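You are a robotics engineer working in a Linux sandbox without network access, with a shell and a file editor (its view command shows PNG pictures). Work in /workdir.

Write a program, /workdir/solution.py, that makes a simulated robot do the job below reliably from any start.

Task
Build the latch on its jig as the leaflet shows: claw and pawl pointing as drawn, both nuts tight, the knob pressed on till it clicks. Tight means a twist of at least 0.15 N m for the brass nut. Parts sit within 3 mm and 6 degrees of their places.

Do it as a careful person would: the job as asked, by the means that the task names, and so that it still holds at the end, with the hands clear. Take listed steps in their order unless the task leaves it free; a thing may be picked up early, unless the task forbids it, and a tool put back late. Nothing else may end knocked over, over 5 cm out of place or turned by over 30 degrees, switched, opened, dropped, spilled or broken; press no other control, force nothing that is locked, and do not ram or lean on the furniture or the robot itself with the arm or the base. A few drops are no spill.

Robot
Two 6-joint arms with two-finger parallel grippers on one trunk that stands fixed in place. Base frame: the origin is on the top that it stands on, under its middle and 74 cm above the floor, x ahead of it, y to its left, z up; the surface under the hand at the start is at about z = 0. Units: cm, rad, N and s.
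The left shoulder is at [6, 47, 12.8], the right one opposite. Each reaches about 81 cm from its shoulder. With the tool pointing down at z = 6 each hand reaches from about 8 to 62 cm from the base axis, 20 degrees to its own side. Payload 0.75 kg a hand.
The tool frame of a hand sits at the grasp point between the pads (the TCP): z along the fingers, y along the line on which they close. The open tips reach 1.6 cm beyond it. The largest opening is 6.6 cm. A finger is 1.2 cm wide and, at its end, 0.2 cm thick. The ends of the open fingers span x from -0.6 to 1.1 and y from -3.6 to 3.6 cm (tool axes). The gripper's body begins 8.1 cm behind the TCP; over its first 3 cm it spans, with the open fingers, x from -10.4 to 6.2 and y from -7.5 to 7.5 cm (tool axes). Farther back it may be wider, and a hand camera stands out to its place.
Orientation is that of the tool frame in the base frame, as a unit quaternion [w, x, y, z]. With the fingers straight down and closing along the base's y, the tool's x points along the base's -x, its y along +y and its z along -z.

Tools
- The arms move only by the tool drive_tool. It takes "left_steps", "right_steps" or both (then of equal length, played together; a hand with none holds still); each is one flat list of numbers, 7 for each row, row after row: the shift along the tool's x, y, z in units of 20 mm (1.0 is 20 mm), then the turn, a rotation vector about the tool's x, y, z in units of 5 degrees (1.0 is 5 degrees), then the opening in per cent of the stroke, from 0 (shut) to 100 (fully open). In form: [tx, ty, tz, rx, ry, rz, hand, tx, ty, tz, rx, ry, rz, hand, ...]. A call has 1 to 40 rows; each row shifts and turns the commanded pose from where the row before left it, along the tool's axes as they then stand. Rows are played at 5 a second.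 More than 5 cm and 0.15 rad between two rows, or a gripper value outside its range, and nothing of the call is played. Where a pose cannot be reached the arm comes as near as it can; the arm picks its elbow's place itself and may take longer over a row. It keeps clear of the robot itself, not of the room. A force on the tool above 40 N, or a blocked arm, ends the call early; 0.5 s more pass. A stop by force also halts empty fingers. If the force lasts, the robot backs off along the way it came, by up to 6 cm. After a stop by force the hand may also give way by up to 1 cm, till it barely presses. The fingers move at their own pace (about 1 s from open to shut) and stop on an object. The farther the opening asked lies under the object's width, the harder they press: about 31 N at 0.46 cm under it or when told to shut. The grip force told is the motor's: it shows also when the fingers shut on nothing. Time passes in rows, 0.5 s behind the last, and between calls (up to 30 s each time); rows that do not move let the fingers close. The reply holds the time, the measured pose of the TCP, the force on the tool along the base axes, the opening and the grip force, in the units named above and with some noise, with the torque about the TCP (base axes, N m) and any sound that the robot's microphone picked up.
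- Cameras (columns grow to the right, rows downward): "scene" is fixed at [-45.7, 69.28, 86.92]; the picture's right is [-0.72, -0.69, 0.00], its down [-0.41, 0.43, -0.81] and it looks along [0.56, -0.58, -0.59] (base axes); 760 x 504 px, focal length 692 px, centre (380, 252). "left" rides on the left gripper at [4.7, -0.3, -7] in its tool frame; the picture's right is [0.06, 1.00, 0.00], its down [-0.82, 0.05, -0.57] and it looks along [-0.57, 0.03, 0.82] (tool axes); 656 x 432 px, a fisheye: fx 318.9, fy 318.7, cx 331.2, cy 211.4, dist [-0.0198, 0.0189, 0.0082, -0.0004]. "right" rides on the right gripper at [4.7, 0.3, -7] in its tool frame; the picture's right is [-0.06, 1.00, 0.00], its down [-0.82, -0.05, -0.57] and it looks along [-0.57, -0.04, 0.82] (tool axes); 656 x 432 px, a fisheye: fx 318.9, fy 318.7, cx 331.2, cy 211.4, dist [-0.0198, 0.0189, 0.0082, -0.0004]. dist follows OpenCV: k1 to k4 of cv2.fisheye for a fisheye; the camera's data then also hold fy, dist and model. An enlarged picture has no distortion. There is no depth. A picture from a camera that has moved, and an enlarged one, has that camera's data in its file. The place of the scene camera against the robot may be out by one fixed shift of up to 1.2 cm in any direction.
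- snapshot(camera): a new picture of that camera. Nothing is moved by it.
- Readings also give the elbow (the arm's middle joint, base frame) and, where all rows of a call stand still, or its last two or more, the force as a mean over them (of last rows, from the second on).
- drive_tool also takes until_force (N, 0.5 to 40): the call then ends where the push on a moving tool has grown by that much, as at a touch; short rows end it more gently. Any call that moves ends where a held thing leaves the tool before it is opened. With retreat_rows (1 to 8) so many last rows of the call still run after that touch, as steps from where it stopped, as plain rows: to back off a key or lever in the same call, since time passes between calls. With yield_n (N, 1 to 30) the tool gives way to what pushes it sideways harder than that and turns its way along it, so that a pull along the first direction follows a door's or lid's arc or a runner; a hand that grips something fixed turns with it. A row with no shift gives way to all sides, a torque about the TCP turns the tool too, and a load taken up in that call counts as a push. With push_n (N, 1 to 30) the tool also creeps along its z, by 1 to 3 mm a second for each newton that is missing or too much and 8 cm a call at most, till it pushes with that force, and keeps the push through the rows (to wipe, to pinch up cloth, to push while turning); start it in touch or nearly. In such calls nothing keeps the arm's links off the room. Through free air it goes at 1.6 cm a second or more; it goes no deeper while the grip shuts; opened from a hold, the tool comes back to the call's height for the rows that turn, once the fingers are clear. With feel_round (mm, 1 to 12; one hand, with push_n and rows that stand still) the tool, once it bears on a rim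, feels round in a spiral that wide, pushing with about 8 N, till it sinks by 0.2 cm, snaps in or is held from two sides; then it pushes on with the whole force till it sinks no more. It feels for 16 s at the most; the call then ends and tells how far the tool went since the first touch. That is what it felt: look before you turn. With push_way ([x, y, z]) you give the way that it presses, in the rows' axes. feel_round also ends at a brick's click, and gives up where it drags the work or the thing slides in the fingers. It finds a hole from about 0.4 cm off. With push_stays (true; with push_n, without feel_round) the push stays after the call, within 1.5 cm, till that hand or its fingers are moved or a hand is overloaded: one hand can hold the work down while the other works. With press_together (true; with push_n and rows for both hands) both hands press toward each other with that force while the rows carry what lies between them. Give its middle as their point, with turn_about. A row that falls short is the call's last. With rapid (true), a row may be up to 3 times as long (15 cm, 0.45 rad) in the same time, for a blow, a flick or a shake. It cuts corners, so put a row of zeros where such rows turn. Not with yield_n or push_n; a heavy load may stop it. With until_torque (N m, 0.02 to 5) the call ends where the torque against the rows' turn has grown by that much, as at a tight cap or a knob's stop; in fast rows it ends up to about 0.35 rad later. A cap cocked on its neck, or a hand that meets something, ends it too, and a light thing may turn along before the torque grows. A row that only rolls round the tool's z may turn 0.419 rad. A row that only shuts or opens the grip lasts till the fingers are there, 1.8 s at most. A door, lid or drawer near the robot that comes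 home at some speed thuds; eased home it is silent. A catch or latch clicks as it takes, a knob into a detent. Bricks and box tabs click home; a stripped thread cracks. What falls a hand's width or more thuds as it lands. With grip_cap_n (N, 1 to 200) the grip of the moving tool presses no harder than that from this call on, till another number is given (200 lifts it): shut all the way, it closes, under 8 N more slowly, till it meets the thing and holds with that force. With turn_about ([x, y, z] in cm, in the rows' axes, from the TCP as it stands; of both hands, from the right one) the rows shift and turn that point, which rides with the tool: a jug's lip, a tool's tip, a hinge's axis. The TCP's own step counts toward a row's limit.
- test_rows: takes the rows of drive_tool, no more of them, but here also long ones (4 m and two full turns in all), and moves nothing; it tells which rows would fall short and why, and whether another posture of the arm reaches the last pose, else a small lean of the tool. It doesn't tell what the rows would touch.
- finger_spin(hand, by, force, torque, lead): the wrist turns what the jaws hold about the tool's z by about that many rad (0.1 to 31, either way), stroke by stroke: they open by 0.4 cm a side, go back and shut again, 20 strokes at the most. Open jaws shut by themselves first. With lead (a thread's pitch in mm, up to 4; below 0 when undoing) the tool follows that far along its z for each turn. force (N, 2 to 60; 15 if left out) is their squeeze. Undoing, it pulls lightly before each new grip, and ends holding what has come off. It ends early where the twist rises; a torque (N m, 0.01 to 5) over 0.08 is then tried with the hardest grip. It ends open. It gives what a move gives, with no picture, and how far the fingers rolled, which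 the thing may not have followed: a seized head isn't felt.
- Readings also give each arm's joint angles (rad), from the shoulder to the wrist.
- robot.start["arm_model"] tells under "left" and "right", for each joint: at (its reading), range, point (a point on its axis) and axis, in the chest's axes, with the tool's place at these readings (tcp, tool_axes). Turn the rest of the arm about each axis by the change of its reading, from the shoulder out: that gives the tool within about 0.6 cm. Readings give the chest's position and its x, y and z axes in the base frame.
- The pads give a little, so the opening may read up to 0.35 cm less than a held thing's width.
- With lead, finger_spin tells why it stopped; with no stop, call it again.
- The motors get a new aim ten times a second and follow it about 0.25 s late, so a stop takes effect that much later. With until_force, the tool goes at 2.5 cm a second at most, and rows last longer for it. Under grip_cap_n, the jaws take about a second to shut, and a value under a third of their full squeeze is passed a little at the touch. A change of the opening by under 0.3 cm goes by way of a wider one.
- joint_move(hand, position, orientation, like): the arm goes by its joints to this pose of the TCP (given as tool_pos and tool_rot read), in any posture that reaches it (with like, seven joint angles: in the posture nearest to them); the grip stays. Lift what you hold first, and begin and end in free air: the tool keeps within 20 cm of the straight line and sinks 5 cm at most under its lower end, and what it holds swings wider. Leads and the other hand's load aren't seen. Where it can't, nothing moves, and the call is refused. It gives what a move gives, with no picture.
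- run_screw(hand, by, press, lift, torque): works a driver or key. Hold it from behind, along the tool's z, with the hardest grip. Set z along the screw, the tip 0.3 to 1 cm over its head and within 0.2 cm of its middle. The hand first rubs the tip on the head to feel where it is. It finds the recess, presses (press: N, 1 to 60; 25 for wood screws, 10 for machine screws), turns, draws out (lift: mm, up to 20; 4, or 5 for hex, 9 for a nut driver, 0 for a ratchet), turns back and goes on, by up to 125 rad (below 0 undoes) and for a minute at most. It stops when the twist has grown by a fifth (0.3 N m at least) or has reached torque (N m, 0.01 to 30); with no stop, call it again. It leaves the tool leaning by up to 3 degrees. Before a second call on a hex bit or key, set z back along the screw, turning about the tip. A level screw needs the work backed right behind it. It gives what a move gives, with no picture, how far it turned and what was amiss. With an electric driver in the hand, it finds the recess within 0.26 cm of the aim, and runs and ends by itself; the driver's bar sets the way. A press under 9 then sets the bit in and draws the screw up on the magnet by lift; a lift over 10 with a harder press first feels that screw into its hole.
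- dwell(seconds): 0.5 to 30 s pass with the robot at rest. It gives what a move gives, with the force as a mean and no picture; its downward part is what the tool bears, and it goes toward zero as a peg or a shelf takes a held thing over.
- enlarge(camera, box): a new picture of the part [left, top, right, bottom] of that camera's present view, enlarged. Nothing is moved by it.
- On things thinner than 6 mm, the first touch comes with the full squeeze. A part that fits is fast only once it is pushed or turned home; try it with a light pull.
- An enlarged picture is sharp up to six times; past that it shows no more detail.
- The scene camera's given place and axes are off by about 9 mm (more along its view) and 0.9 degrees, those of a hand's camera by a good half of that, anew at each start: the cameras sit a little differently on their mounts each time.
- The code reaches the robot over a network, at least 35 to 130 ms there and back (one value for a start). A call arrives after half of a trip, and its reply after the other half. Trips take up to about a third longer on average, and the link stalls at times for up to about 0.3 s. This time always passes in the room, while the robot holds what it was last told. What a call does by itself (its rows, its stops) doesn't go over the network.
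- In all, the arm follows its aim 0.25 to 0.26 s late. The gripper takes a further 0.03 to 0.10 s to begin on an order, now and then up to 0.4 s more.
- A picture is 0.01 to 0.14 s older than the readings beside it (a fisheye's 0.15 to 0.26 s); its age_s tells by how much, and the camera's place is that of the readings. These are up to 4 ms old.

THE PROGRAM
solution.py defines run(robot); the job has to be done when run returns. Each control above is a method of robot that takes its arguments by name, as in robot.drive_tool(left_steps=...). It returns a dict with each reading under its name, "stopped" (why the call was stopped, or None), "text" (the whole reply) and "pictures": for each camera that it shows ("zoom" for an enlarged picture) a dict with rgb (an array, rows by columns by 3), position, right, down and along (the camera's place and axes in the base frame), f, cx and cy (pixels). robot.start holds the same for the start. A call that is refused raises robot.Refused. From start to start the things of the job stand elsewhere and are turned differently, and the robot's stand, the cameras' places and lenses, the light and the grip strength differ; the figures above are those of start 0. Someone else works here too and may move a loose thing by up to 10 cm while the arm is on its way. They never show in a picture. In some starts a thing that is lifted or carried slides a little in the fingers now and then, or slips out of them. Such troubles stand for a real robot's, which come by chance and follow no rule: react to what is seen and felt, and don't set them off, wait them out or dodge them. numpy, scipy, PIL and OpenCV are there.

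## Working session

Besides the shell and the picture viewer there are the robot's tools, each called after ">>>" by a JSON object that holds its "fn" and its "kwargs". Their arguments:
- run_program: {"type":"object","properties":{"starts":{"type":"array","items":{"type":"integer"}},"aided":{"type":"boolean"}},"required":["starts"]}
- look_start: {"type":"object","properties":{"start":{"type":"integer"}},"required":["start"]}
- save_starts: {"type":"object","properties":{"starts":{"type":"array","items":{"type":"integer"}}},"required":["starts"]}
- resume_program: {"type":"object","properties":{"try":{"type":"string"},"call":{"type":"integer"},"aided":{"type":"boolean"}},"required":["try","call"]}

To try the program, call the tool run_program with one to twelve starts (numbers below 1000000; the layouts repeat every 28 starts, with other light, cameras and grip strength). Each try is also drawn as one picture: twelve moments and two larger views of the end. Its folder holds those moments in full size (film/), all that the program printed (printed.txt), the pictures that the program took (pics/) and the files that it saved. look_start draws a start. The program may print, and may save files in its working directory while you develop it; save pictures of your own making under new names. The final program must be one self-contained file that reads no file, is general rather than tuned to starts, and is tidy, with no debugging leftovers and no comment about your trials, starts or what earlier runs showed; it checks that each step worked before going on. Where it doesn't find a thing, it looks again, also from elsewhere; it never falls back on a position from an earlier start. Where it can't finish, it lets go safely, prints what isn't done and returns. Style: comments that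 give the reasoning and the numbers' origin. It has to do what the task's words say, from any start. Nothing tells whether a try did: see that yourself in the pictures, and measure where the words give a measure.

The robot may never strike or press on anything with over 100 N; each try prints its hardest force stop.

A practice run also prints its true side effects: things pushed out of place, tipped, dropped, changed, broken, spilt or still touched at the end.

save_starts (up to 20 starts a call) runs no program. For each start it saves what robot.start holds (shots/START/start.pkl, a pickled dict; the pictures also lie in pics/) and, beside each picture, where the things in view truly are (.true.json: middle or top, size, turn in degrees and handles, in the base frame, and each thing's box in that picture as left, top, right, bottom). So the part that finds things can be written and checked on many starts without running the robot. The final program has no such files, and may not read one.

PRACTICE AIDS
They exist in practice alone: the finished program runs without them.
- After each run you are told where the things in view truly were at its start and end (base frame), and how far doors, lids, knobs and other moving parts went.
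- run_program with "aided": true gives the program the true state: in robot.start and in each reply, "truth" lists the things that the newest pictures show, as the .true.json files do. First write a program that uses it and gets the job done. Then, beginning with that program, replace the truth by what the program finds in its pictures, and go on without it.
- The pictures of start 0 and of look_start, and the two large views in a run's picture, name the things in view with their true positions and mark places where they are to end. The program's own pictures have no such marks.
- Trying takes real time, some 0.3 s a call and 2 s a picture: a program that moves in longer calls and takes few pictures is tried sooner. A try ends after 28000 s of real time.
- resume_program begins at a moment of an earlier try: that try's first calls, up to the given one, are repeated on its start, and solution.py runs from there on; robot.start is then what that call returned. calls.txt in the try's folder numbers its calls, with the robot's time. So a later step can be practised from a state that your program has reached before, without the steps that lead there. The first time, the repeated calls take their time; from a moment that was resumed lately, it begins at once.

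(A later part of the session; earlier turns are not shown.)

```bash
cd /workdir; cat src/i_hands.py src/d_arm.py
```

```text
# ----------------------------------------------------------------------------------------------
# Taking parts up and setting them down.
# ----------------------------------------------------------------------------------------------
FINGERTIPS = [(3.8, y, TIP) for y in (-15, 15)]
SLIDE = (4, 1, 7), (4, 12, 4)  # how a part can stray between the pads (mm and degrees, in the tool's axes)


def apart(A, B, points):
    """How far each of these points of a body lies, at pose A, from where it lies at pose B."""
    return apply(A, points) - apply(B, points)


class Hands(Planner):
    def look(self, arm, thing, around=(), stray=None):
        """One picture of the thing and of what is around it; says whether the thing was made out."""
        view = self.picture(arm, thing.middle(), max(thing.shape.radius() + 25, 75 * bool(around)))
        for other in around:
            self.see(arm, view, other, least=0.6)
        return self.see(arm, view, thing, least=0.6, stray=stray)

    @staticmethod
    def creep(arm, T, distances, away=UP):
        """Near a pose by way of these distances from it, correcting the aim at each; False if held back.

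        Friction swallows a small step back, but joints that keep turning one way follow any correction.
        """
        for mm in distances:
            arm.follow(arm.line(shift(*mm * away) @ T, 4), rest=1)
            note('creep', mm, apart(arm.T, shift(*mm * away) @ T, FINGERTIPS).mean(0))
            if apart(arm.T, shift(*mm * away) @ T, FINGERTIPS).mean(0) @ away > 3.5 and arm.force @ away > 6:
                return False
            arm.learn_lag(0.5)
        return True

    def refind(self, arm, thing):
        """Look at a part that lies loose, allowing that it has been moved a little."""
        self.filter.loosen(thing, *lying_doubt(thing.kind, 2, 3))
        if not self.look(arm, thing, stray=lying_doubt(thing.kind, 6, 8)):
            raise Missing(thing)

    def take_hold(self, thing, arm, grip):
        before = thing.T
        self.travel(arm, arm.joints_for(thing.T @ grip.T @ shift(0, 0, -STANDOFF), slack=0.05))
        arm.set_opening(grip.width + SPARE)
        self.refind(arm, thing)
        note('refound', np.abs(apart(thing.T @ grip.T, before @ grip.T, FINGERTIPS)).max())
        if self.effort(arm, thing.T, grip, self.obstacles(arm, ignore=[thing]), STANDOFF, least=-1.5) == math.inf:
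            raise Trouble(f'the {thing.kind} needs another grip')
        away = -(thing.T @ grip.T)[:3, 2]
        # The last look is from just over the part, so that the arm's errors have no way left to change.
        self.creep(arm, thing.T @ grip.T, (28, 20), away)
        self.filter.loosen(thing, 0.2, 0.3)
        if not self.look(arm, thing, stray=lying_doubt(thing.kind, 4, 6)):
            raise Missing(thing)
        if not self.creep(arm, thing.T @ grip.T, (13, 8, 4), away):
            raise Trouble(f'the fingers are held back over the {thing.kind}')
        arm.follow(arm.line(thing.T @ grip.T, 2), rest=1)
        arm.set_opening(0)
        note('grip', thing.kind, arm.opening, grip.width, twist(inv(thing.T @ grip.T) @ arm.T))
        if not max(grip.width - 4, 1) < arm.opening < grip.width + 3:
            arm.set_opening(grip.width + SPARE)
            raise Trouble(f'the fingers did not close well on the {thing.kind}')
        self.filter.hand_over(thing, arm)
        arm.load = thing
        self.filter.loosen(thing, (0.4, 1.0, 0.4), 2.0)

    def pick(self, thing, arm, grip):
        self.take_hold(thing, arm, grip)
        arm.follow(arm.line(raised(arm.T, STANDOFF), 6), rest=2)
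        self.check_load(arm)

    def sees_load(self, arm, around=(), touched=False):
        """See how the part sits in the fingers. It may slide at any time, and a touch swings it between the pads."""
        thing = arm.load
        before = thing.local
        pinch = apply(inv(thing.local), (3.8, 0, TIP - 3))
        self.filter.loosen(thing, 0.5 if touched else 0.15, (0.5, 4.0 if touched else 0.7, 0.5), pinch)
        seen = self.look(arm, thing, around, SLIDE) or self.look(arm, thing, stray=1.8 * np.array(SLIDE))
        note('load', thing.kind, arm.opening, apart(thing.local, before, thing.shape.middle()), np.degrees(twist(thing.local @ inv(before))[3:]))
        return seen

    def check_load(self, arm, around=(), touched=False):
        if not self.sees_load(arm, around, touched):
            raise Trouble(f'the {arm.load.kind} cannot be made out in the hand')

    def let_go(self, arm, holder, spare=SPARE):
        thing, arm.load = arm.load, None
        self.filter.hand_over(thing, holder)
        arm.set_opening(arm.opening + 1 + spare)

    @staticmethod
    def back_out(arm, mm):
        arm.follow(arm.line(arm.T @ shift(0, 0, -mm), 6), rest=2)

    def set_down(self, arm, T):
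        """Put what the hand holds on the table at T. It goes down till it touches, wherever it sits in the fingers."""
        thing = arm.load
        self.travel(arm, arm.joints_for(raised(T, 35) @ inv(thing.local), slack=0.09))
        heights = (14, 8, 4) if self.sees_load(arm) else range(28, 0, -4)
        if self.creep(arm, T @ inv(thing.local), heights):
            arm.follow(arm.line(raised(T, -0.5) @ inv(thing.local), 2), rest=2)
        self.let_go(arm, None)
        self.filter.put(thing, None, T, *lying_doubt(thing.kind, 3, 4))
        self.back_out(arm, RISE[thing.kind])
        self.refind(arm, thing)

    def put_away(self, arm):
        """Set down what the hand holds, on the handiest free place that this grip can reach."""
        thing, obstacles = arm.load, self.obstacles(arm, parked=True)
        grip = Grip(inv(thing.local), arm.opening, 0.0)
        for spot in self.free_spots(thing):
            effort, T = min(((self.effort(arm, T, grip, obstacles, STANDOFF), T) for T in lying_at(thing, spot, 360)),
                            key=lambda pair: pair[0])
            if effort < 3 and arm.permitted(T @ grip.T):
                return self.set_down(arm, T)
        raise Trouble(f'there is no place for the {thing.kind}')


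# ----------------------------------------------------------------------------------------------
# The arms. Joint angles are in rad and always as read; poses of the tool are true ones.
# ----------------------------------------------------------------------------------------------
JOINTS = [0, 1, 3, 4, 5, 6]  # the third of the seven listed joints does not exist on these arms
DOWN = pose(R=np.diag([-1.0, 1.0, -1.0]))  # fingers straight down, closing along the base's y
STROKE = 66.0
# Usable ranges: inside the true ones, and away from the stretched elbow and the straight wrist.
LOWEST, HIGHEST = np.array([-2.2, -1.3, 0.5, -2.0, 0.35, -2.95]), np.array([2.2, 1.2, 3.0, 2.0, 2.1, 2.95])
# Measured from aims and readings of each joint: where it rests against its aim and how much farther
# friction holds it back (in rad, and in rad per N m of weight), and its stiffness (N mm per rad).
SAG = np.array([(0, -6, 6, 0, 1, 0), (0, 3.6, 0, 7.5, 2, 0)]) / 1000
FRICTION = np.array([(2.7, 3, 5, 3, 3, 3), (0, 1.3, 0, 0, 0, 0)]) / 1000
STIFFNESS = np.array([100, 120, 100, 25, 25, 25]) * 1000
# The hand as balls in the tool's frame (x, y, z, radius): rail, motor, wrist and the two cameras.
HAND = np.array([(0, 50, -96, 34), (0, -50, -96, 34), (0, 0, -100, 40), (0, 0, -150, 45), (0, 0, -200, 45),
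                 (47, 0, -80, 17), (-45, 0, -135, 25), (-77, 0, -112, 36)], float)


class Trouble(Exception):
    """Something did not go as planned; the step may be tried again."""


class Stopped(Trouble):
    """The robot ended a move early."""


class Missing(Trouble):
    """A part is not where it was believed to be."""

    def __init__(self, thing):
        super().__init__(f'the {thing.kind} is lost from sight')
        self.thing = thing


class Arm:
    """One arm: its joints, how far their readings are off, and where it has been told to be."""

    def __init__(self, robot, side):
        self.robot, self.side = robot, side
        model = robot.start['arm_model'][side]
        at, axes = np.array(model['at'])[JOINTS], np.array(model['axis'])[JOINTS]
        points = np.vstack([np.array(model['point'])[JOINTS], model['tcp']]) * 10
        self.shoulder = points[1] + np.array(robot.start['chest position']) * 10
        upper, fore, tool = np.diff(points[[1, 2, 4, 6]], axis=0)
        self.upper, self.fore, self.tool = np.linalg.norm([upper, fore, tool], axis=1)
        self.bend = math.atan2(upper @ cross(axes[1], UP), upper[2]) - at[1]  # the upper arm's lean at zero
        self.sign = np.sign([axes[0][2], 1, 1, axes[3] @ fore, 1, axes[5] @ tool])
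        # Offsets of the six joints, their give under weight, and the twist of the camera on its mount.
        self.errors = np.zeros(18)
        self.load, self.clicked = None, False
        self.read(robot.start)
        self.lens = robot.start['pictures'][side]
        self.camera_mount = inv(self.told) @ camera_pose(self.lens)
        self.lag, self.grip, self.verdicts = np.zeros(6), 100.0, {}
        self.forget_aim()

    # --- Geometry

    def frames(self, q):
        """The frames of the six joints, each with z along its link, and that of the tool."""
        a = np.degrees(q * self.sign)
        waist = shift(*self.shoulder) @ turn('z', a[0])
        upper = waist @ turn('y', a[1] + math.degrees(self.bend))
        fore = upper @ shift(0, 0, self.upper) @ turn('y', a[2] - math.degrees(self.bend))
        rolled = fore @ shift(0, 0, self.fore) @ turn('z', a[3])
        wrist = rolled @ turn('y', a[4])
        hand = wrist @ turn('z', a[5])
        return waist, upper, fore, rolled, wrist, hand, hand @ shift(0, 0, self.tool)

    def screws(self, q):
        """The twist, in the base frame, of a unit turn of each joint, as columns."""
        frames = self.frames(q)
        axes = np.array([T[:3, k] for T, k in zip(frames, (2, 1, 1, 2, 1, 2))]) * self.sign[:, None]
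        return np.c_[cross([T[:3, 3] for T in frames[:6]], axes), axes].T

    def torques(self, q, point, force):
        """The joints' torques (N mm) of a force at a point of the hand."""
        return self.screws(q).T @ np.r_[force, cross(point, force)]

    def weight_torques(self, q):
        """Roughly what the arm's own weight, some 15 N at the hand, asks of each joint (N m)."""
        return self.torques(q, apply(self.frames(q)[6], (0, 0, -130)), -15 * UP) / 1000

    def offsets(self, q):
        return self.errors[:6] + self.errors[6:12] * self.weight_torques(q)

    def pose_at(self, q):
        return self.frames(q + self.offsets(q))[6]

    def elbow_angles(self, out, up):
        """Shoulder and elbow for a wrist that far out from the shoulder and above it, or None."""
        cosine = (out ** 2 + up ** 2 - self.upper ** 2 - self.fore ** 2) / (2 * self.upper * self.fore)
        if abs(cosine) > 1:
            return None
        fold = math.acos(cosine)
        lean = math.atan2(out, up) - math.atan2(self.fore * math.sin(fold), self.upper + self.fore * cosine)
        return lean - self.bend, fold + self.bend

    def inverse(self, T):
        """The joint angles of the plain chain for a pose, elbow up, or None."""
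        x, y, z = T[:3, 3] - self.tool * T[:3, 2] - self.shoulder
        waist, angles = math.atan2(y, x), self.elbow_angles(math.hypot(x, y), z)
        if angles is None:
            return None
        R = (turn('z', math.degrees(waist)) @ turn('y', math.degrees(sum(angles)))).T @ T
        wrist = math.atan2(R[1, 2], R[0, 2]), math.acos(np.clip(R[2, 2], -1, 1)), math.atan2(R[2, 1], -R[2, 0])
        return np.r_[waist, angles, wrist] * self.sign

    def joints_for(self, T, slack=0.0):
        """The readings at which the tool truly is at T, or None if they are not usable."""
        q = self.inverse(T)
        if q is None:
            return None
        q = q - self.offsets(q)
        return q if (q > LOWEST - slack).all() and (q < HIGHEST + slack).all() else None

    def between(self, start, end, mm=30.0, rad=0.12):
        """Postures from start (left out) to end; the wrist's radius and height change evenly, so it never dips."""
        def polar(q):
            x, y, z = self.frames(q)[4][:3, 3] - self.shoulder
            return np.array([q[0], math.hypot(x, y), z, q[3], q[1] + q[2] + q[4], q[5]])

        a, b = polar(start), polar(end)
        change = np.abs(b - a)
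        angles = change[3] + change[4]
        travel = math.hypot(change[0] * max(a[1], b[1]), change[1], change[2]) + self.tool * angles
        count = max(math.ceil(travel / mm), math.ceil((change[0] + angles + change[5]) / rad), 1)
        path = []
        for waist, out, up, roll, pitch, spin in np.linspace(a, b, count + 1)[1:]:
            lean, fold = self.elbow_angles(out, up)
            path.append(np.array([waist, lean, fold, roll, pitch - lean - fold, spin]))
        return path

    def tucked(self, waist, spin=0.0):
        """A posture with the hand drawn in and pointing down, some 18 cm over the table."""
        lean, fold = self.elbow_angles(260, 265)
        return np.array([waist, lean, fold, 0, math.pi - lean - fold - 0.15, spin])

    def line(self, T, mm, start=None):
        """Postures along the straight way to a pose."""
        start = self.pose_at(self.wanted) if start is None else start
        path = [self.joints_for(step, slack=0.09) for step in blend(start, T, mm)]
        if any(q is None for q in path):
            raise Trouble(f'the {self.side} hand cannot reach along its way')
        return path

    def balls(self, q, opening):
        """Links, hand and the roots of the fingers as balls in the base frame; the links come first."""
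        frames = self.frames(q + self.errors[:6])
        links = [np.r_[apply(frames[k], (0, 0, z)), r] for k, r in ((1, 45), (2, 38)) for z in (70, 140, 210, 280)]
        hand = np.vstack([HAND] + [(3, side * (opening / 2 + 15), -52, 30) for side in (1, -1)])
        return np.vstack([links, np.c_[apply(frames[6], hand[:, :3]), hand[:, 3]]]), frames[6]

    def foot(self):
        """The arm's foot as balls, from its plate up to the shoulder."""
        x, y, z = self.shoulder
        return np.vstack([np.c_[circle(x, y, 92, 16), np.zeros(16), np.full(16, 16)], (x, y, 40, 75), (x, y, z, 60)])

    # --- Readings

    def read(self, reply):
        w, x, y, z = reply[self.side + '_tool_rot']
        self.told = pose(np.array(reply[self.side + '_tool_pos']) * 10, Rotation.from_quat([x, y, z, w]).as_matrix())
        # The pose is told more finely than the angles, so these are worked out from it.
        listed, q = np.array(reply[self.side + '_joint angles'])[JOINTS], self.inverse(self.told)
        self.q = q if q is not None and np.abs(q - listed).max() < 0.03 else listed
        self.opening = reply[self.side + '_opening'] * 10
        self.force = np.array(reply[self.side + '_wrist_force'])
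        self.torque = np.array(reply[self.side + '_torque'])
        self.clicked |= 'snap' in reply['text'] or 'click' in reply['text']

    @property
    def T(self):
        return self.pose_at(self.q)

    def camera(self, told):
        """The true pose of the camera, from the one that a picture tells."""
        return self.T @ inv(self.frames(self.q)[6]) @ told @ untwist(self.errors[12:])

    def slopes(self):
        """The tool's twist in the base frame for a unit change of each joint's offset and give."""
        screws = self.screws(self.q + self.offsets(self.q))
        return np.c_[screws, screws * self.weight_torques(self.q)]

    def nudge(self, change):
        self.errors += change

    # --- Moves

    def call(self, control, **arguments):
        """Run one of the robot's controls. After a stop, the aim that the motors hold is no longer known."""
        try:
            reply = getattr(self.robot, control)(**arguments)
        except self.robot.Refused as refusal:
            self.forget_aim()
            raise Trouble(str(refusal)) from refusal
        self.read(reply)
        if reply['stopped']:
            self.forget_aim()
        if self.load and self.opening < 1:
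            raise Missing(self.load)
        return reply

    def forget_aim(self):
        self.wanted, self.heading, self.aim_known = self.q, np.zeros(6), False
        self.aim = self.aim_for(self.q)

    def aim_for(self, q, push=0.0):
        """The aim that leads each joint by its sag and, in the way that it turns, by its friction.

        A push (N, downwards) is asked of the joints by their stiffness: an aim that just lay lower
        would also swing the soft wrist, and shove the work sideways.
        """
        weight = self.weight_torques(q)
        lead = self.heading * (FRICTION[0] + FRICTION[1] * np.abs(weight)) - SAG[0] - SAG[1] * weight - self.lag
        return q + lead + self.torques(q, self.frames(q)[6][:3, 3], -push * UP) / STIFFNESS

    def restate_aim(self):
        """Rows are steps from the last aim; a joint move on the spot says outright where that is."""
        aim = self.aim
        T = self.frames(aim)[6]
        x, y, z, w = Rotation.from_matrix(T[:3, :3]).as_quat().tolist()
        reply = self.call('joint_move', hand=self.side, position=(T[:3, 3] / 10).tolist(), orientation=[w, x, y, z],
                          like=np.insert(aim, 2, 0).tolist())
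        self.aim_known = not reply['stopped']

    def rows(self, start, end):
        """The rows from one aim to another, each within the drive's limits of 5 cm and 0.15 rad."""
        step = twist(inv(self.frames(start)[6]) @ self.frames(end)[6])
        pieces = max(1, math.ceil(np.linalg.norm(step[:3]) / 48), math.ceil(np.linalg.norm(step[3:]) / 0.145))
        stops = [self.frames(aim)[6] for aim in np.linspace(start, end, pieces + 1)]
        steps = [twist(inv(before) @ after) for before, after in itertools.pairwise(stops)]
        return [[*step[:3] / 20, *np.degrees(step[3:]) / 5, self.grip] for step in steps]

    def permitted(self, T):
        """Whether the robot's own guard, which keeps wide of its foot and its mast, lets the tool go there."""
        to_foot = (self.shoulder - T[:3, 3]) * (1, 1, 0)
        if np.linalg.norm(to_foot) > 280 and np.linalg.norm(T[:2, 3]) > 200:
            return True
        q = self.joints_for(shift(*4 * unit(to_foot)) @ T, slack=0.09)
        if q is None:
            return False
        step = twist(inv(self.frames(self.aim)[6]) @ self.frames(q)[6])
        row = [*step[:3] / 20, *np.degrees(step[3:]) / 5, self.grip]
        key = tuple(np.round(q / 0.02))
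        if key not in self.verdicts:
            self.verdicts[key] = self.robot.test_rows(**{self.side + '_steps': np.ravel(row).tolist()})['text']
        return 'no clear posture' not in self.verdicts[key]

    def follow(self, path, push=0.0, rest=0):
        """Lead the joints through these postures, one a row, then stand for `rest` rows."""
        if not self.aim_known:
            self.restate_aim()
        rows = []
        for q in path:
            self.heading = np.clip(self.heading + 2 * (q - self.wanted) / FRICTION[0], -1, 1)
            self.wanted, before, self.aim = q, self.aim, self.aim_for(q, push)
            rows += self.rows(before, self.aim)
        self.play(rows, rest)

    def roll(self, to, step=0.4, rest=0, **stops):
        """Turn the last joint alone; rows that do no more than that may be this long (rad)."""
        if not self.aim_known:
            self.restate_aim()
        change = (to - self.wanted[5]) * np.eye(6)[5]
        count = int(abs(change[5]) / step) + 1
        self.wanted, self.aim = self.wanted + change, self.aim + change
        self.play([[0, 0, 0, 0, 0, self.sign[5] * np.degrees(change[5]) / 5 / count, self.grip]] * count, rest, **stops)

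    def play(self, rows, rest, **stops):
        rows = rows + [[0, 0, 0, 0, 0, 0, self.grip]] * rest
        for first in range(0, len(rows), 40):
            steps = {self.side + '_steps': np.ravel(rows[first:first + 40]).tolist()}
            reply = self.call('drive_tool', **steps, **stops)
            if reply['stopped']:
                raise Stopped(reply['stopped'])
            if 'out of reach' in reply['text']:
                self.forget_aim()
                raise Trouble(f'the {self.side} arm fell short')

    def learn_lag(self, gain):
        """In free air, what is left between the readings and the wanted posture is more lag."""
        self.lag = np.clip(self.lag + gain * (self.q - self.wanted), -0.05, 0.05)

    def set_opening(self, mm):
        self.grip = float(np.clip(100 * mm / STROKE, 0, 100))
        self.follow([], rest=3)
```

```bash
cd /workdir; cat src/f_room.py src/h_plan.py src/e_filter.py
```

```text
# ----------------------------------------------------------------------------------------------
# Moving and looking about without touching anything.
# ----------------------------------------------------------------------------------------------
MAST = np.array([(0, 0, 35, 62)] + [(0, 0, z, 42) for z in range(90, 700, 40)], float)  # balls
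WALL = 690.0  # the arms stay in front of this x


def finger_gap(points, inner, outer):
    """The least distance of balls (in the tool's frame) from fingers that sweep between two openings."""
    x, y, z, radius = points.T
    back = TIP - z  # the wedges thicken and widen by these slopes towards the palm
    planes = [z - TIP - 0.8, -60 - z, 0.94 * (-1.2 - 0.36 * back - x), 0.97 * (x - 8.8 - 0.3 * back),
              inner / 2 - np.abs(y), 0.92 * (np.abs(y) - outer / 2 - 1.6 - 0.43 * back)]
    return (np.max(planes, axis=0) - radius).min()


class Room:
    """The arms and all things found so far."""

    def __init__(self, robot):
        self.robot = robot
        self.arms = [Arm(robot, 'left'), Arm(robot, 'right')]
        self.filter = Filter(self.arms)
        self.things = []

    def other(self, arm):
        return self.arms[arm is self.arms[0]]

    def obstacles(self, arm, ignore=(), parked=False):
        """All that this arm must not touch, as balls; the other arm is taken as it stands, or as parked."""
        other = self.other(arm)
        own = np.vstack([other.foot(), other.balls(other.tucked(0) if parked else other.q, STROKE)[0]])
        things = [apply(thing.T, thing.dots) for thing in self.things if thing not in ignore and thing is not arm.load]
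        return np.vstack([MAST, own + [0, 0, 0, 10]] + [np.insert(dots, 3, 0, axis=1) for dots in things])

    @staticmethod
    def gap(arm, q, obstacles, inner, outer):
        """How far the arm stays from everything. The fingers may pass closer than the rest of it."""
        balls, T = arm.balls(q, outer)
        hand, foot = balls[8:], arm.foot()
        body = min((cdist(balls[:, :3], obstacles[:, :3]) - balls[:, 3:] - obstacles[:, 3]).min(),
                   (cdist(hand[:, :3], foot[:, :3]) - hand[:, 3:] - foot[:, 3]).min(),
                   (balls[:, 2] - balls[:, 3]).min(), WALL - (balls[:, 0] + balls[:, 3]).max())
        folded = cdist(hand[5:8, :3], balls[5:7, :3]).min() - 60  # the cameras against the forearm
        fingers = finger_gap(np.c_[apply(inv(T), obstacles[:, :3]), obstacles[:, 3]], inner, outer)
        return min(body - 3, 3 * folded, fingers)

    def gap_under_way(self, arm, q, obstacles):
        T = arm.pose_at(q)
        gap = min(self.gap(arm, q, obstacles, 0, arm.opening), apply(T, (0, 0, TIP))[2] - 20)
        if arm.load:
            dots = apply(T @ arm.load.local, arm.load.dots)
            gap = min(gap, dots[:, 2].min(), (cdist(dots, obstacles[:, :3]) - obstacles[:, 3]).min())
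        return gap

    def route(self, arm, goal):
        """The most direct way to a posture that keeps 2 cm clear, or as clear as its ends are."""
        obstacles, start = self.obstacles(arm), arm.wanted
        wanted = min([20.0] + [self.gap_under_way(arm, q, obstacles) - 1.5 for q in (start, goal)])

        def detours(q):
            lifted = [arm.joints_for(raised(arm.pose_at(q), mm), slack=0.05) for mm in (30, 70, 130)]
            return [[]] + [[up] for up in lifted if up is not None] + [
                [up for up in lifted[:1] if up is not None] + [arm.tucked(q[0], q[5])]]

        paths = []
        for out, back in itertools.product(detours(start), detours(goal)):
            stops = [start] + out + back[::-1] + [goal]
            paths.append([q for pair in itertools.pairwise(stops) for q in arm.between(*pair)])
        best_gap, best = 0.0, None
        for path in sorted(paths, key=len):
            gap = math.inf
            for a, b in itertools.pairwise([start] + path):
                gap = min(gap, *(self.gap_under_way(arm, q, obstacles) for q in ((a + b) / 2, b)))
                if gap <= min(best_gap, wanted):
                    break
            if gap > wanted:
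                return path
            if gap > best_gap:
                best_gap, best = gap, path
        if best is None:
            raise Trouble(f'the {arm.side} hand has no free way')
        return best

    def travel(self, arm, goal):
        """Go to a posture through free air, with the other arm out of the way."""
        if goal is None:
            raise Trouble(f'the {arm.side} hand cannot reach that far')
        other = self.other(arm)
        if np.abs(other.wanted - other.tucked(0)).max() > 0.1 and np.abs(goal - arm.tucked(0)).max() > 0.1:
            self.park(other)
        for attempts_left in (2, 1, 0):
            try:
                arm.follow(self.route(arm, goal), rest=2)
                return arm.learn_lag(0.4)
            except Stopped:
                # The joints' friction alone can read as a force, so the move gets another go.
                if not attempts_left:
                    raise

    def park(self, arm):
        self.travel(arm, arm.tucked(0))

    # --- Looking

    def viewpoint(self, arm, point, distance, slants=(20, 10, 30, 40), bearings=range(0, 360, 20)):
        """The nearest free posture whose camera looks at the point, slanting from the vertical by so much."""
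        obstacles = self.obstacles(arm, parked=True)
        for slant in slants:
            postures = []
            for bearing in bearings:
                camera = shift(*point) @ turn('z', bearing - 90) @ turn('x', 180 + slant) @ shift(0, 0, -distance)
                postures.append(arm.joints_for(camera @ turn('z', 180) @ inv(arm.camera_mount)))
            for q in sorted((q for q in postures if q is not None), key=lambda q: np.linalg.norm(q - arm.wanted)):
                if self.gap_under_way(arm, q, obstacles) > 25:
                    return q
        return None

    def picture(self, arm, point, radius):
        """An enlarged picture of what lies within that radius of the point."""
        lens, size = arm.lens, np.array(arm.lens['rgb'].shape[1::-1])
        x, y, z = apply(inv(arm.T @ arm.camera_mount @ untwist(arm.errors[12:])), point)
        # In a fisheye the distance from the centre is the focal length times the angle.
        centre = (lens['cx'], lens['cy']) + lens['f'] * math.atan2(math.hypot(x, y), z) * unit(np.array([x, y]))
        half = int(np.clip(lens['f'] * math.atan2(radius, math.hypot(x, y, z)), 55, 190))
        centre = np.clip(centre, half + 1, size - half - 1).astype(int)
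        reply = self.robot.enlarge(camera=arm.side, box=np.r_[centre - half, centre + half].tolist())
        return self.filter.begin_view(arm, reply['pictures']['zoom'])

    def in_front(self, arm):
        """All that may hide something in this arm's pictures."""
        return self.things + [Body(fingers_shape(arm.opening, slack=0.7), arm.T)]

    def see(self, arm, view, thing, least=0.55, stray=None):
        return self.filter.observe(arm, view, thing, self.in_front(arm), least, stray)

    def see_fingers(self, arm):
        """The open fingers show how the camera sits on its mount."""
        fingers = Thing('fingers', fingers_shape(arm.opening))
        self.filter.put(fingers, arm, np.eye(4), 0.2, 0.2)
        return self.filter.observe(arm, self.picture(arm, apply(arm.T, (4, 0, 0)), 50), fingers, least=0.75)


# ----------------------------------------------------------------------------------------------
# Choosing a hand and a grip that suit both where a part lies and where it goes.
# ----------------------------------------------------------------------------------------------
STANDOFF = 45.0  # the hand comes in and leaves along its own axis over this distance
SPARE = 12.0     # the fingers open this much wider than the part


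class Grip(NamedTuple):
    T: np.ndarray  # the tool's pose in the part's frame
    width: float
    cost: float


class Plan(NamedTuple):
    cost: float
    arm: Arm
    grip: Grip
    goal: np.ndarray


def pinches(face, low, width, angles, pitches=(0, 10, 20, 30, 40, -10, -20, -30)):
    """Grips from above a frame of the part, with the fingertips down at that height in it.

    At angle 0 they close along the frame's y. A negative pitch brings the camera down towards the work.
    """
    grips = []
    for angle, pitch in itertools.product(angles, pitches):
        G = turn('z', angle) @ turn('y', pitch) @ DOWN
        x, y, _ = apply(G, (3.8, 0, TIP - 3))  # the middle of the pads' ends
        lowest = apply(G, [(-1.2, 0, TIP), (8.8, 0, TIP)])[:, 2].min()
        grips.append(Grip(face @ shift(-x, -y, low - lowest) @ G, width, (pitch / (30 if pitch > 0 else 20)) ** 2))
    return grips


def coaxial(low, width):
    """Grips whose axis is that of a round part, to turn it or to press it."""
    return [Grip(shift(0, 0, low + TIP) @ turn('z', angle) @ DOWN, width, 0.0) for angle in range(0, 360, 15)]


GRIPS = {
    'bolt': pinches(np.eye(4), HEAD + 2.5, 10.8, range(0, 360, 15)),
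    'bracket': pinches(FLANGE @ turn('x', -90) @ shift(-2.5, -1.2, 0), 5.5, 2.4, (0, 180)),
    'pawl': pinches(shift(-9, 15, 0), 1.2, 20.5, (-54, 126)),
    'claw': pinches(shift(0.5, -22, 0), 1.2, 33.8, (-95.4, 84.6)),
    'strap': pinches(np.eye(4), -2.0, 19.0, (0, 180)),
    'nut': pinches(np.eye(4), 3.0, 20.5, range(0, 360, 15)),
    'knob': pinches(np.eye(4), 14.0, 18.0, range(0, 360, 15)),
}
FITTING_GRIPS = GRIPS | {'nut': coaxial(2.5, 20.5)}
# These would not fit in on the jig, but they may free a lever that lies awkwardly.
GRIPS['pawl'] = GRIPS['pawl'] + pinches(shift(15, 1, 0), 1.2, 18.0, (0, 180))
GRIPS['claw'] = GRIPS['claw'] + pinches(shift(2, -3.6, 0), 1.2, 23.7, (0, 180))
# How high over its place a part is before it can be moved sideways, and the fingers once they have left it.
RISE = {'bolt': 35.0, 'bracket': 39.0, 'pawl': 36.0, 'claw': 36.0, 'strap': 28.0, 'nut': 22.0, 'knob': 22.0}


class Planner(Finder):
    def effort(self, arm, T, grip, obstacles, rise, least=0.0):
        """How awkward it is to hold a part that is at T, to lift it and to leave it; inf if that cannot be."""
        tool = T @ grip.T
        postures = []
        for P in (raised(tool, rise), tool @ shift(0, 0, -rise), tool):
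            postures.append(arm.joints_for(P, slack=-least / 30))
            if postures[-1] is None:
                return math.inf
        obstacles = obstacles[np.linalg.norm(obstacles[:, :3] - tool[:3, 3], axis=1) < 350]
        gap = min(self.gap(arm, q, obstacles, grip.width, grip.width + SPARE) for q in postures)
        if gap < least or np.abs(np.diff(postures, axis=0)).max() > 1:
            return math.inf
        to_limits = np.minimum(postures - LOWEST, HIGHEST - postures).min(0)
        # A stretched arm sags and sticks more.
        return 3 / (gap - least + 1) + 8 * (np.maximum(0.3 - to_limits, 0) ** 2).sum() + max(1.2 - postures[-1][2], 0)

    def plan(self, thing, T, goals, grips, arms=None):
        """The best way to take the thing from T to one of the goals, which are (cost, pose) pairs, or None."""
        best = Plan(math.inf, None, None, None)
        for arm in arms or self.arms:
            obstacles = self.obstacles(arm, ignore=[thing], parked=True)
            for grip in sorted(grips, key=lambda grip: grip.cost):
                if grip.cost >= best.cost:
                    break
                pick = grip.cost + self.effort(arm, T, grip, obstacles, STANDOFF)
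                for cost, goal in goals:
                    if pick + cost < best.cost:
                        cost += pick + self.effort(arm, goal, grip, obstacles, RISE[thing.kind])
                        tools = [P @ grip.T @ shift(0, 0, -back) for P in (T, goal) for back in (0, STANDOFF)]
                        if cost < best.cost and all(arm.permitted(tool) for tool in tools):
                            best = Plan(cost, arm, grip, goal)
        return best if best.arm else None

    def free_spots(self, thing):
        """Places for the thing's middle with room for the fingers round it, the handiest for both arms first."""
        spots = np.insert(np.mgrid[130:460:25, -300:301:25].reshape(2, -1).T, 2, 0.0, axis=1)
        balls = np.vstack([self.obstacles(arm, ignore=[thing], parked=True) for arm in self.arms])
        balls = balls[balls[:, 2] - balls[:, 3] < 60]
        room = (cdist(spots[:, :2], balls[:, :2]) - balls[:, 3]).min(1) - thing.shape.radius()
        for jig in self.known('jig'):
            room[np.linalg.norm(spots - jig.T[:3, 3], axis=1) < 90] = 0
        reach = cdist(spots, [arm.shoulder for arm in self.arms]).max(1)
        order = np.argsort(reach - 4 * np.minimum(room, 45))
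        return spots[order][room[order] > 15]

    def plan_relay(self, thing, goals):
        """A first move to a free place on the table, from where the thing can be taken to one of the goals."""
        best, found = None, 0
        for spot in self.free_spots(thing)[:90:3]:
            poses = lying_at(thing, spot, KINDS[thing.kind].period or 45)
            onward = [(self.plan(thing, T, goals, FITTING_GRIPS[thing.kind]), T) for T in poses]
            stops = [(plan.cost, T @ turn('z', angle)) for plan, T in onward if plan for angle in twins(thing.kind, 60)]
            plan = self.plan(thing, thing.T, stops, GRIPS[thing.kind]) if stops else None
            if plan:
                best, found = min(best or plan, plan, key=lambda plan: plan.cost), found + 1
            if found == 3:
                break
        return best


def twins(kind, step=15):
    """The turns about its own axis that leave a part as it was."""
    return np.arange(0, 360, KINDS[kind].period or step)


def lying_at(thing, spot, up_to):
    """Poses of the thing with its middle over that spot, turned in steps of 45 degrees."""
    middle = thing.shape.middle() * (1, 1, 0)
    return [shift(*spot) @ turn('z', angle) @ shift(*-middle) for angle in np.arange(0, up_to, 45)]


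# ----------------------------------------------------------------------------------------------
# What is known. The joints' readings are off by degrees, but steadily so: one Kalman filter holds
# these errors together with the poses of all things, and every picture improves them all.
# ----------------------------------------------------------------------------------------------
# Spread of the joints' offsets (rad), of their give (rad per N m) and of a camera on its mount.
ARM_ERRORS = np.r_[np.radians([0.6, 0.7, 0.7, 2.5, 2.0, 2.0]), 1e-6, 0.002, 0.002, 0.002, 0.002, 1e-6,
                   [6.0] * 3, [0.008] * 3]
ARM_DRIFT = np.r_[np.radians([0.03, 0.03, 0.03, 0.1, 0.1, 0.1]), np.zeros(12)]  # from one posture to a far one


class Thing:
    """`local` is its pose on its holder: a hand, another thing, or None for the table."""

    def __init__(self, kind, shape=None):
        self.kind, self.shape = kind, shape or SHAPES[kind]
        self.dots = self.shape.dots(max(4.0, self.shape.radius() / 12))
        self.holder, self.local = None, np.eye(4)

    @property
    def T(self):
        return self.holder.T @ self.local if self.holder else self.local

    def middle(self):
        return apply(self.T, self.shape.middle())

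    def nudge(self, change):
        self.local = self.local @ untwist(change)


class Filter:
    def __init__(self, arms):
        self.rows, self.P = {}, np.zeros((0, 0))
        self.last_seen_from = {arm: arm.q for arm in arms}
        for arm in arms:
            self.reset(arm, np.diag(ARM_ERRORS ** 2))

    def reset(self, entry, covariance):
        if entry not in self.rows:
            self.rows[entry] = slice(len(self.P), len(self.P) + len(covariance))
            self.P = block_diag(self.P, covariance)
        rows = self.rows[entry]
        self.P[rows], self.P[:, rows] = 0, 0
        self.P[rows, rows] = covariance

    def put(self, thing, holder, local, mm, degrees):
        """Say anew where a thing is on its holder, and how well that is known along the holder's axes."""
        thing.holder, thing.local = holder, local
        self.reset(thing, spread(local, thing.shape.middle(), mm, degrees))

    def loosen(self, thing, mm, degrees, about=None):
        """The thing may have moved on its holder by this much, turning about that point of it."""
        rows = self.rows[thing]
        self.P[rows, rows] += spread(thing.local, thing.shape.middle() if about is None else about, mm, degrees)

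    def drift(self, arm, amount):
        rows = self.rows[arm]
        self.P[rows, rows] += np.diag(ARM_DRIFT ** 2) * amount

    def slopes(self, entry):
        """The twist, in the base frame, of a thing or a tool for a unit change of each unknown."""
        J = np.zeros((6, len(self.P)))
        while isinstance(entry, Thing):
            J[:, self.rows[entry]] = adjoint(entry.T)
            entry = entry.holder
        if entry:
            J[:, self.rows[entry]] = np.c_[entry.slopes(), np.zeros((6, 6))]
        return J

    def hand_over(self, thing, holder):
        """The thing stays where it is but goes with another holder from now on."""
        T, F = thing.T, np.eye(len(self.P))
        F[self.rows[thing]] = adjoint(inv(T)) @ (self.slopes(thing) - self.slopes(holder))
        self.P = F @ self.P @ F.T
        thing.holder, thing.local = holder, inv(holder.T) @ T if holder else T

    def doubt(self, thing, against):
        """The spread (mm) of the thing's middle against another thing or a hand, in its worst direction."""
        J = (adjoint(inv(pose(thing.middle()))) @ (self.slopes(thing) - self.slopes(against)))[:3]
        return math.sqrt(np.linalg.eigvalsh(J @ self.P @ J.T)[-1])

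    def begin_view(self, arm, picture):
        self.drift(arm, min(np.abs(arm.q - self.last_seen_from[arm]).sum(), 1.0))
        self.last_seen_from[arm] = arm.q
        view = View(picture)
        view.T = arm.camera(view.told)
        return view

    def expect(self, arm, view, thing):
        """How the thing's pose in the picture depends on the unknowns, and how uncertain it is."""
        camera = self.slopes(arm)
        camera[:, self.rows[arm].stop - 6:self.rows[arm].stop] = adjoint(view.T)
        J = adjoint(inv(thing.T)) @ (self.slopes(thing) - camera)
        # The readings are steady to 0.1 mm. A size is good to as much and half a pixel, which tells on distance.
        ray = thing.middle() - view.T[:3, 3]
        axes = Rotation.align_vectors([ray], [UP])[0].as_matrix()
        along = 0.1 + math.hypot(0.1, 0.5 / view.scale(thing.middle())) * np.linalg.norm(ray) / thing.shape.radius()
        return J, J @ self.P @ J.T + spread(thing.T, thing.shape.middle(), (0.1, 0.1, along), 0.15, axes)

    def observe(self, arm, view, thing, others=(), least=0.55, stray=None):
        """Find the thing in the picture. If enough of its edges are there, learn from it and say True.

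        It may have strayed by so much (mm, degrees), and has if that fits clearly better.
        """
        others = [other for other in others if other is not thing]
        J, S = self.expect(arm, view, thing)
        trace = locate(view, thing.shape, thing.T, S, others)
        if stray and (trace.support() < 0.9 or surprise(thing.T, trace.body.T, S) > 16):
            wide = S + spread(thing.local, thing.shape.middle(), *stray)
            moved = locate(view, thing.shape, thing.T, wide, others)
            if moved.support() > max(least, trace.support() + 0.04 * (surprise(thing.T, trace.body.T, S) < 16)):
                note('STRAYED', thing.kind, trace.support(), moved.support())
                self.loosen(thing, *stray)
                trace, S = moved, wide
        if trace.support() < least or trace.shown < 0.12 or surprise(thing.T, trace.body.T, S) > 40:
            return False
        # The slopes hold for small changes only, so after a first step the fit is made again from there.
        seen = inv(view.T) @ trace.body.T
        self.correct(self.P @ J.T @ np.linalg.solve(S, twist(inv(thing.T) @ trace.body.T)), arm, view)
        step = twist(inv(thing.T) @ view.T @ seen)
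        if np.linalg.norm(step[:3]) > 0.5:
            J, S = self.expect(arm, view, thing)
            trace = fit(view, Body(thing.shape, view.T @ seen), thing.T, S, others, 4)
            self.correct(self.P @ J.T @ np.linalg.solve(S, twist(inv(thing.T) @ trace.body.T)), arm, view)
            seen = inv(view.T) @ trace.body.T
        trace.body.T = view.T @ seen
        H, PJ = trace.pull(2.5)[0], self.P @ J.T
        self.P -= PJ @ np.linalg.solve(np.eye(6) + H @ S, H) @ PJ.T
        self.P = (self.P + self.P.T) / 2
        return True

    def correct(self, change, arm, view):
        for entry, rows in self.rows.items():
            entry.nudge(change[rows])
        view.T = arm.camera(view.told)
```

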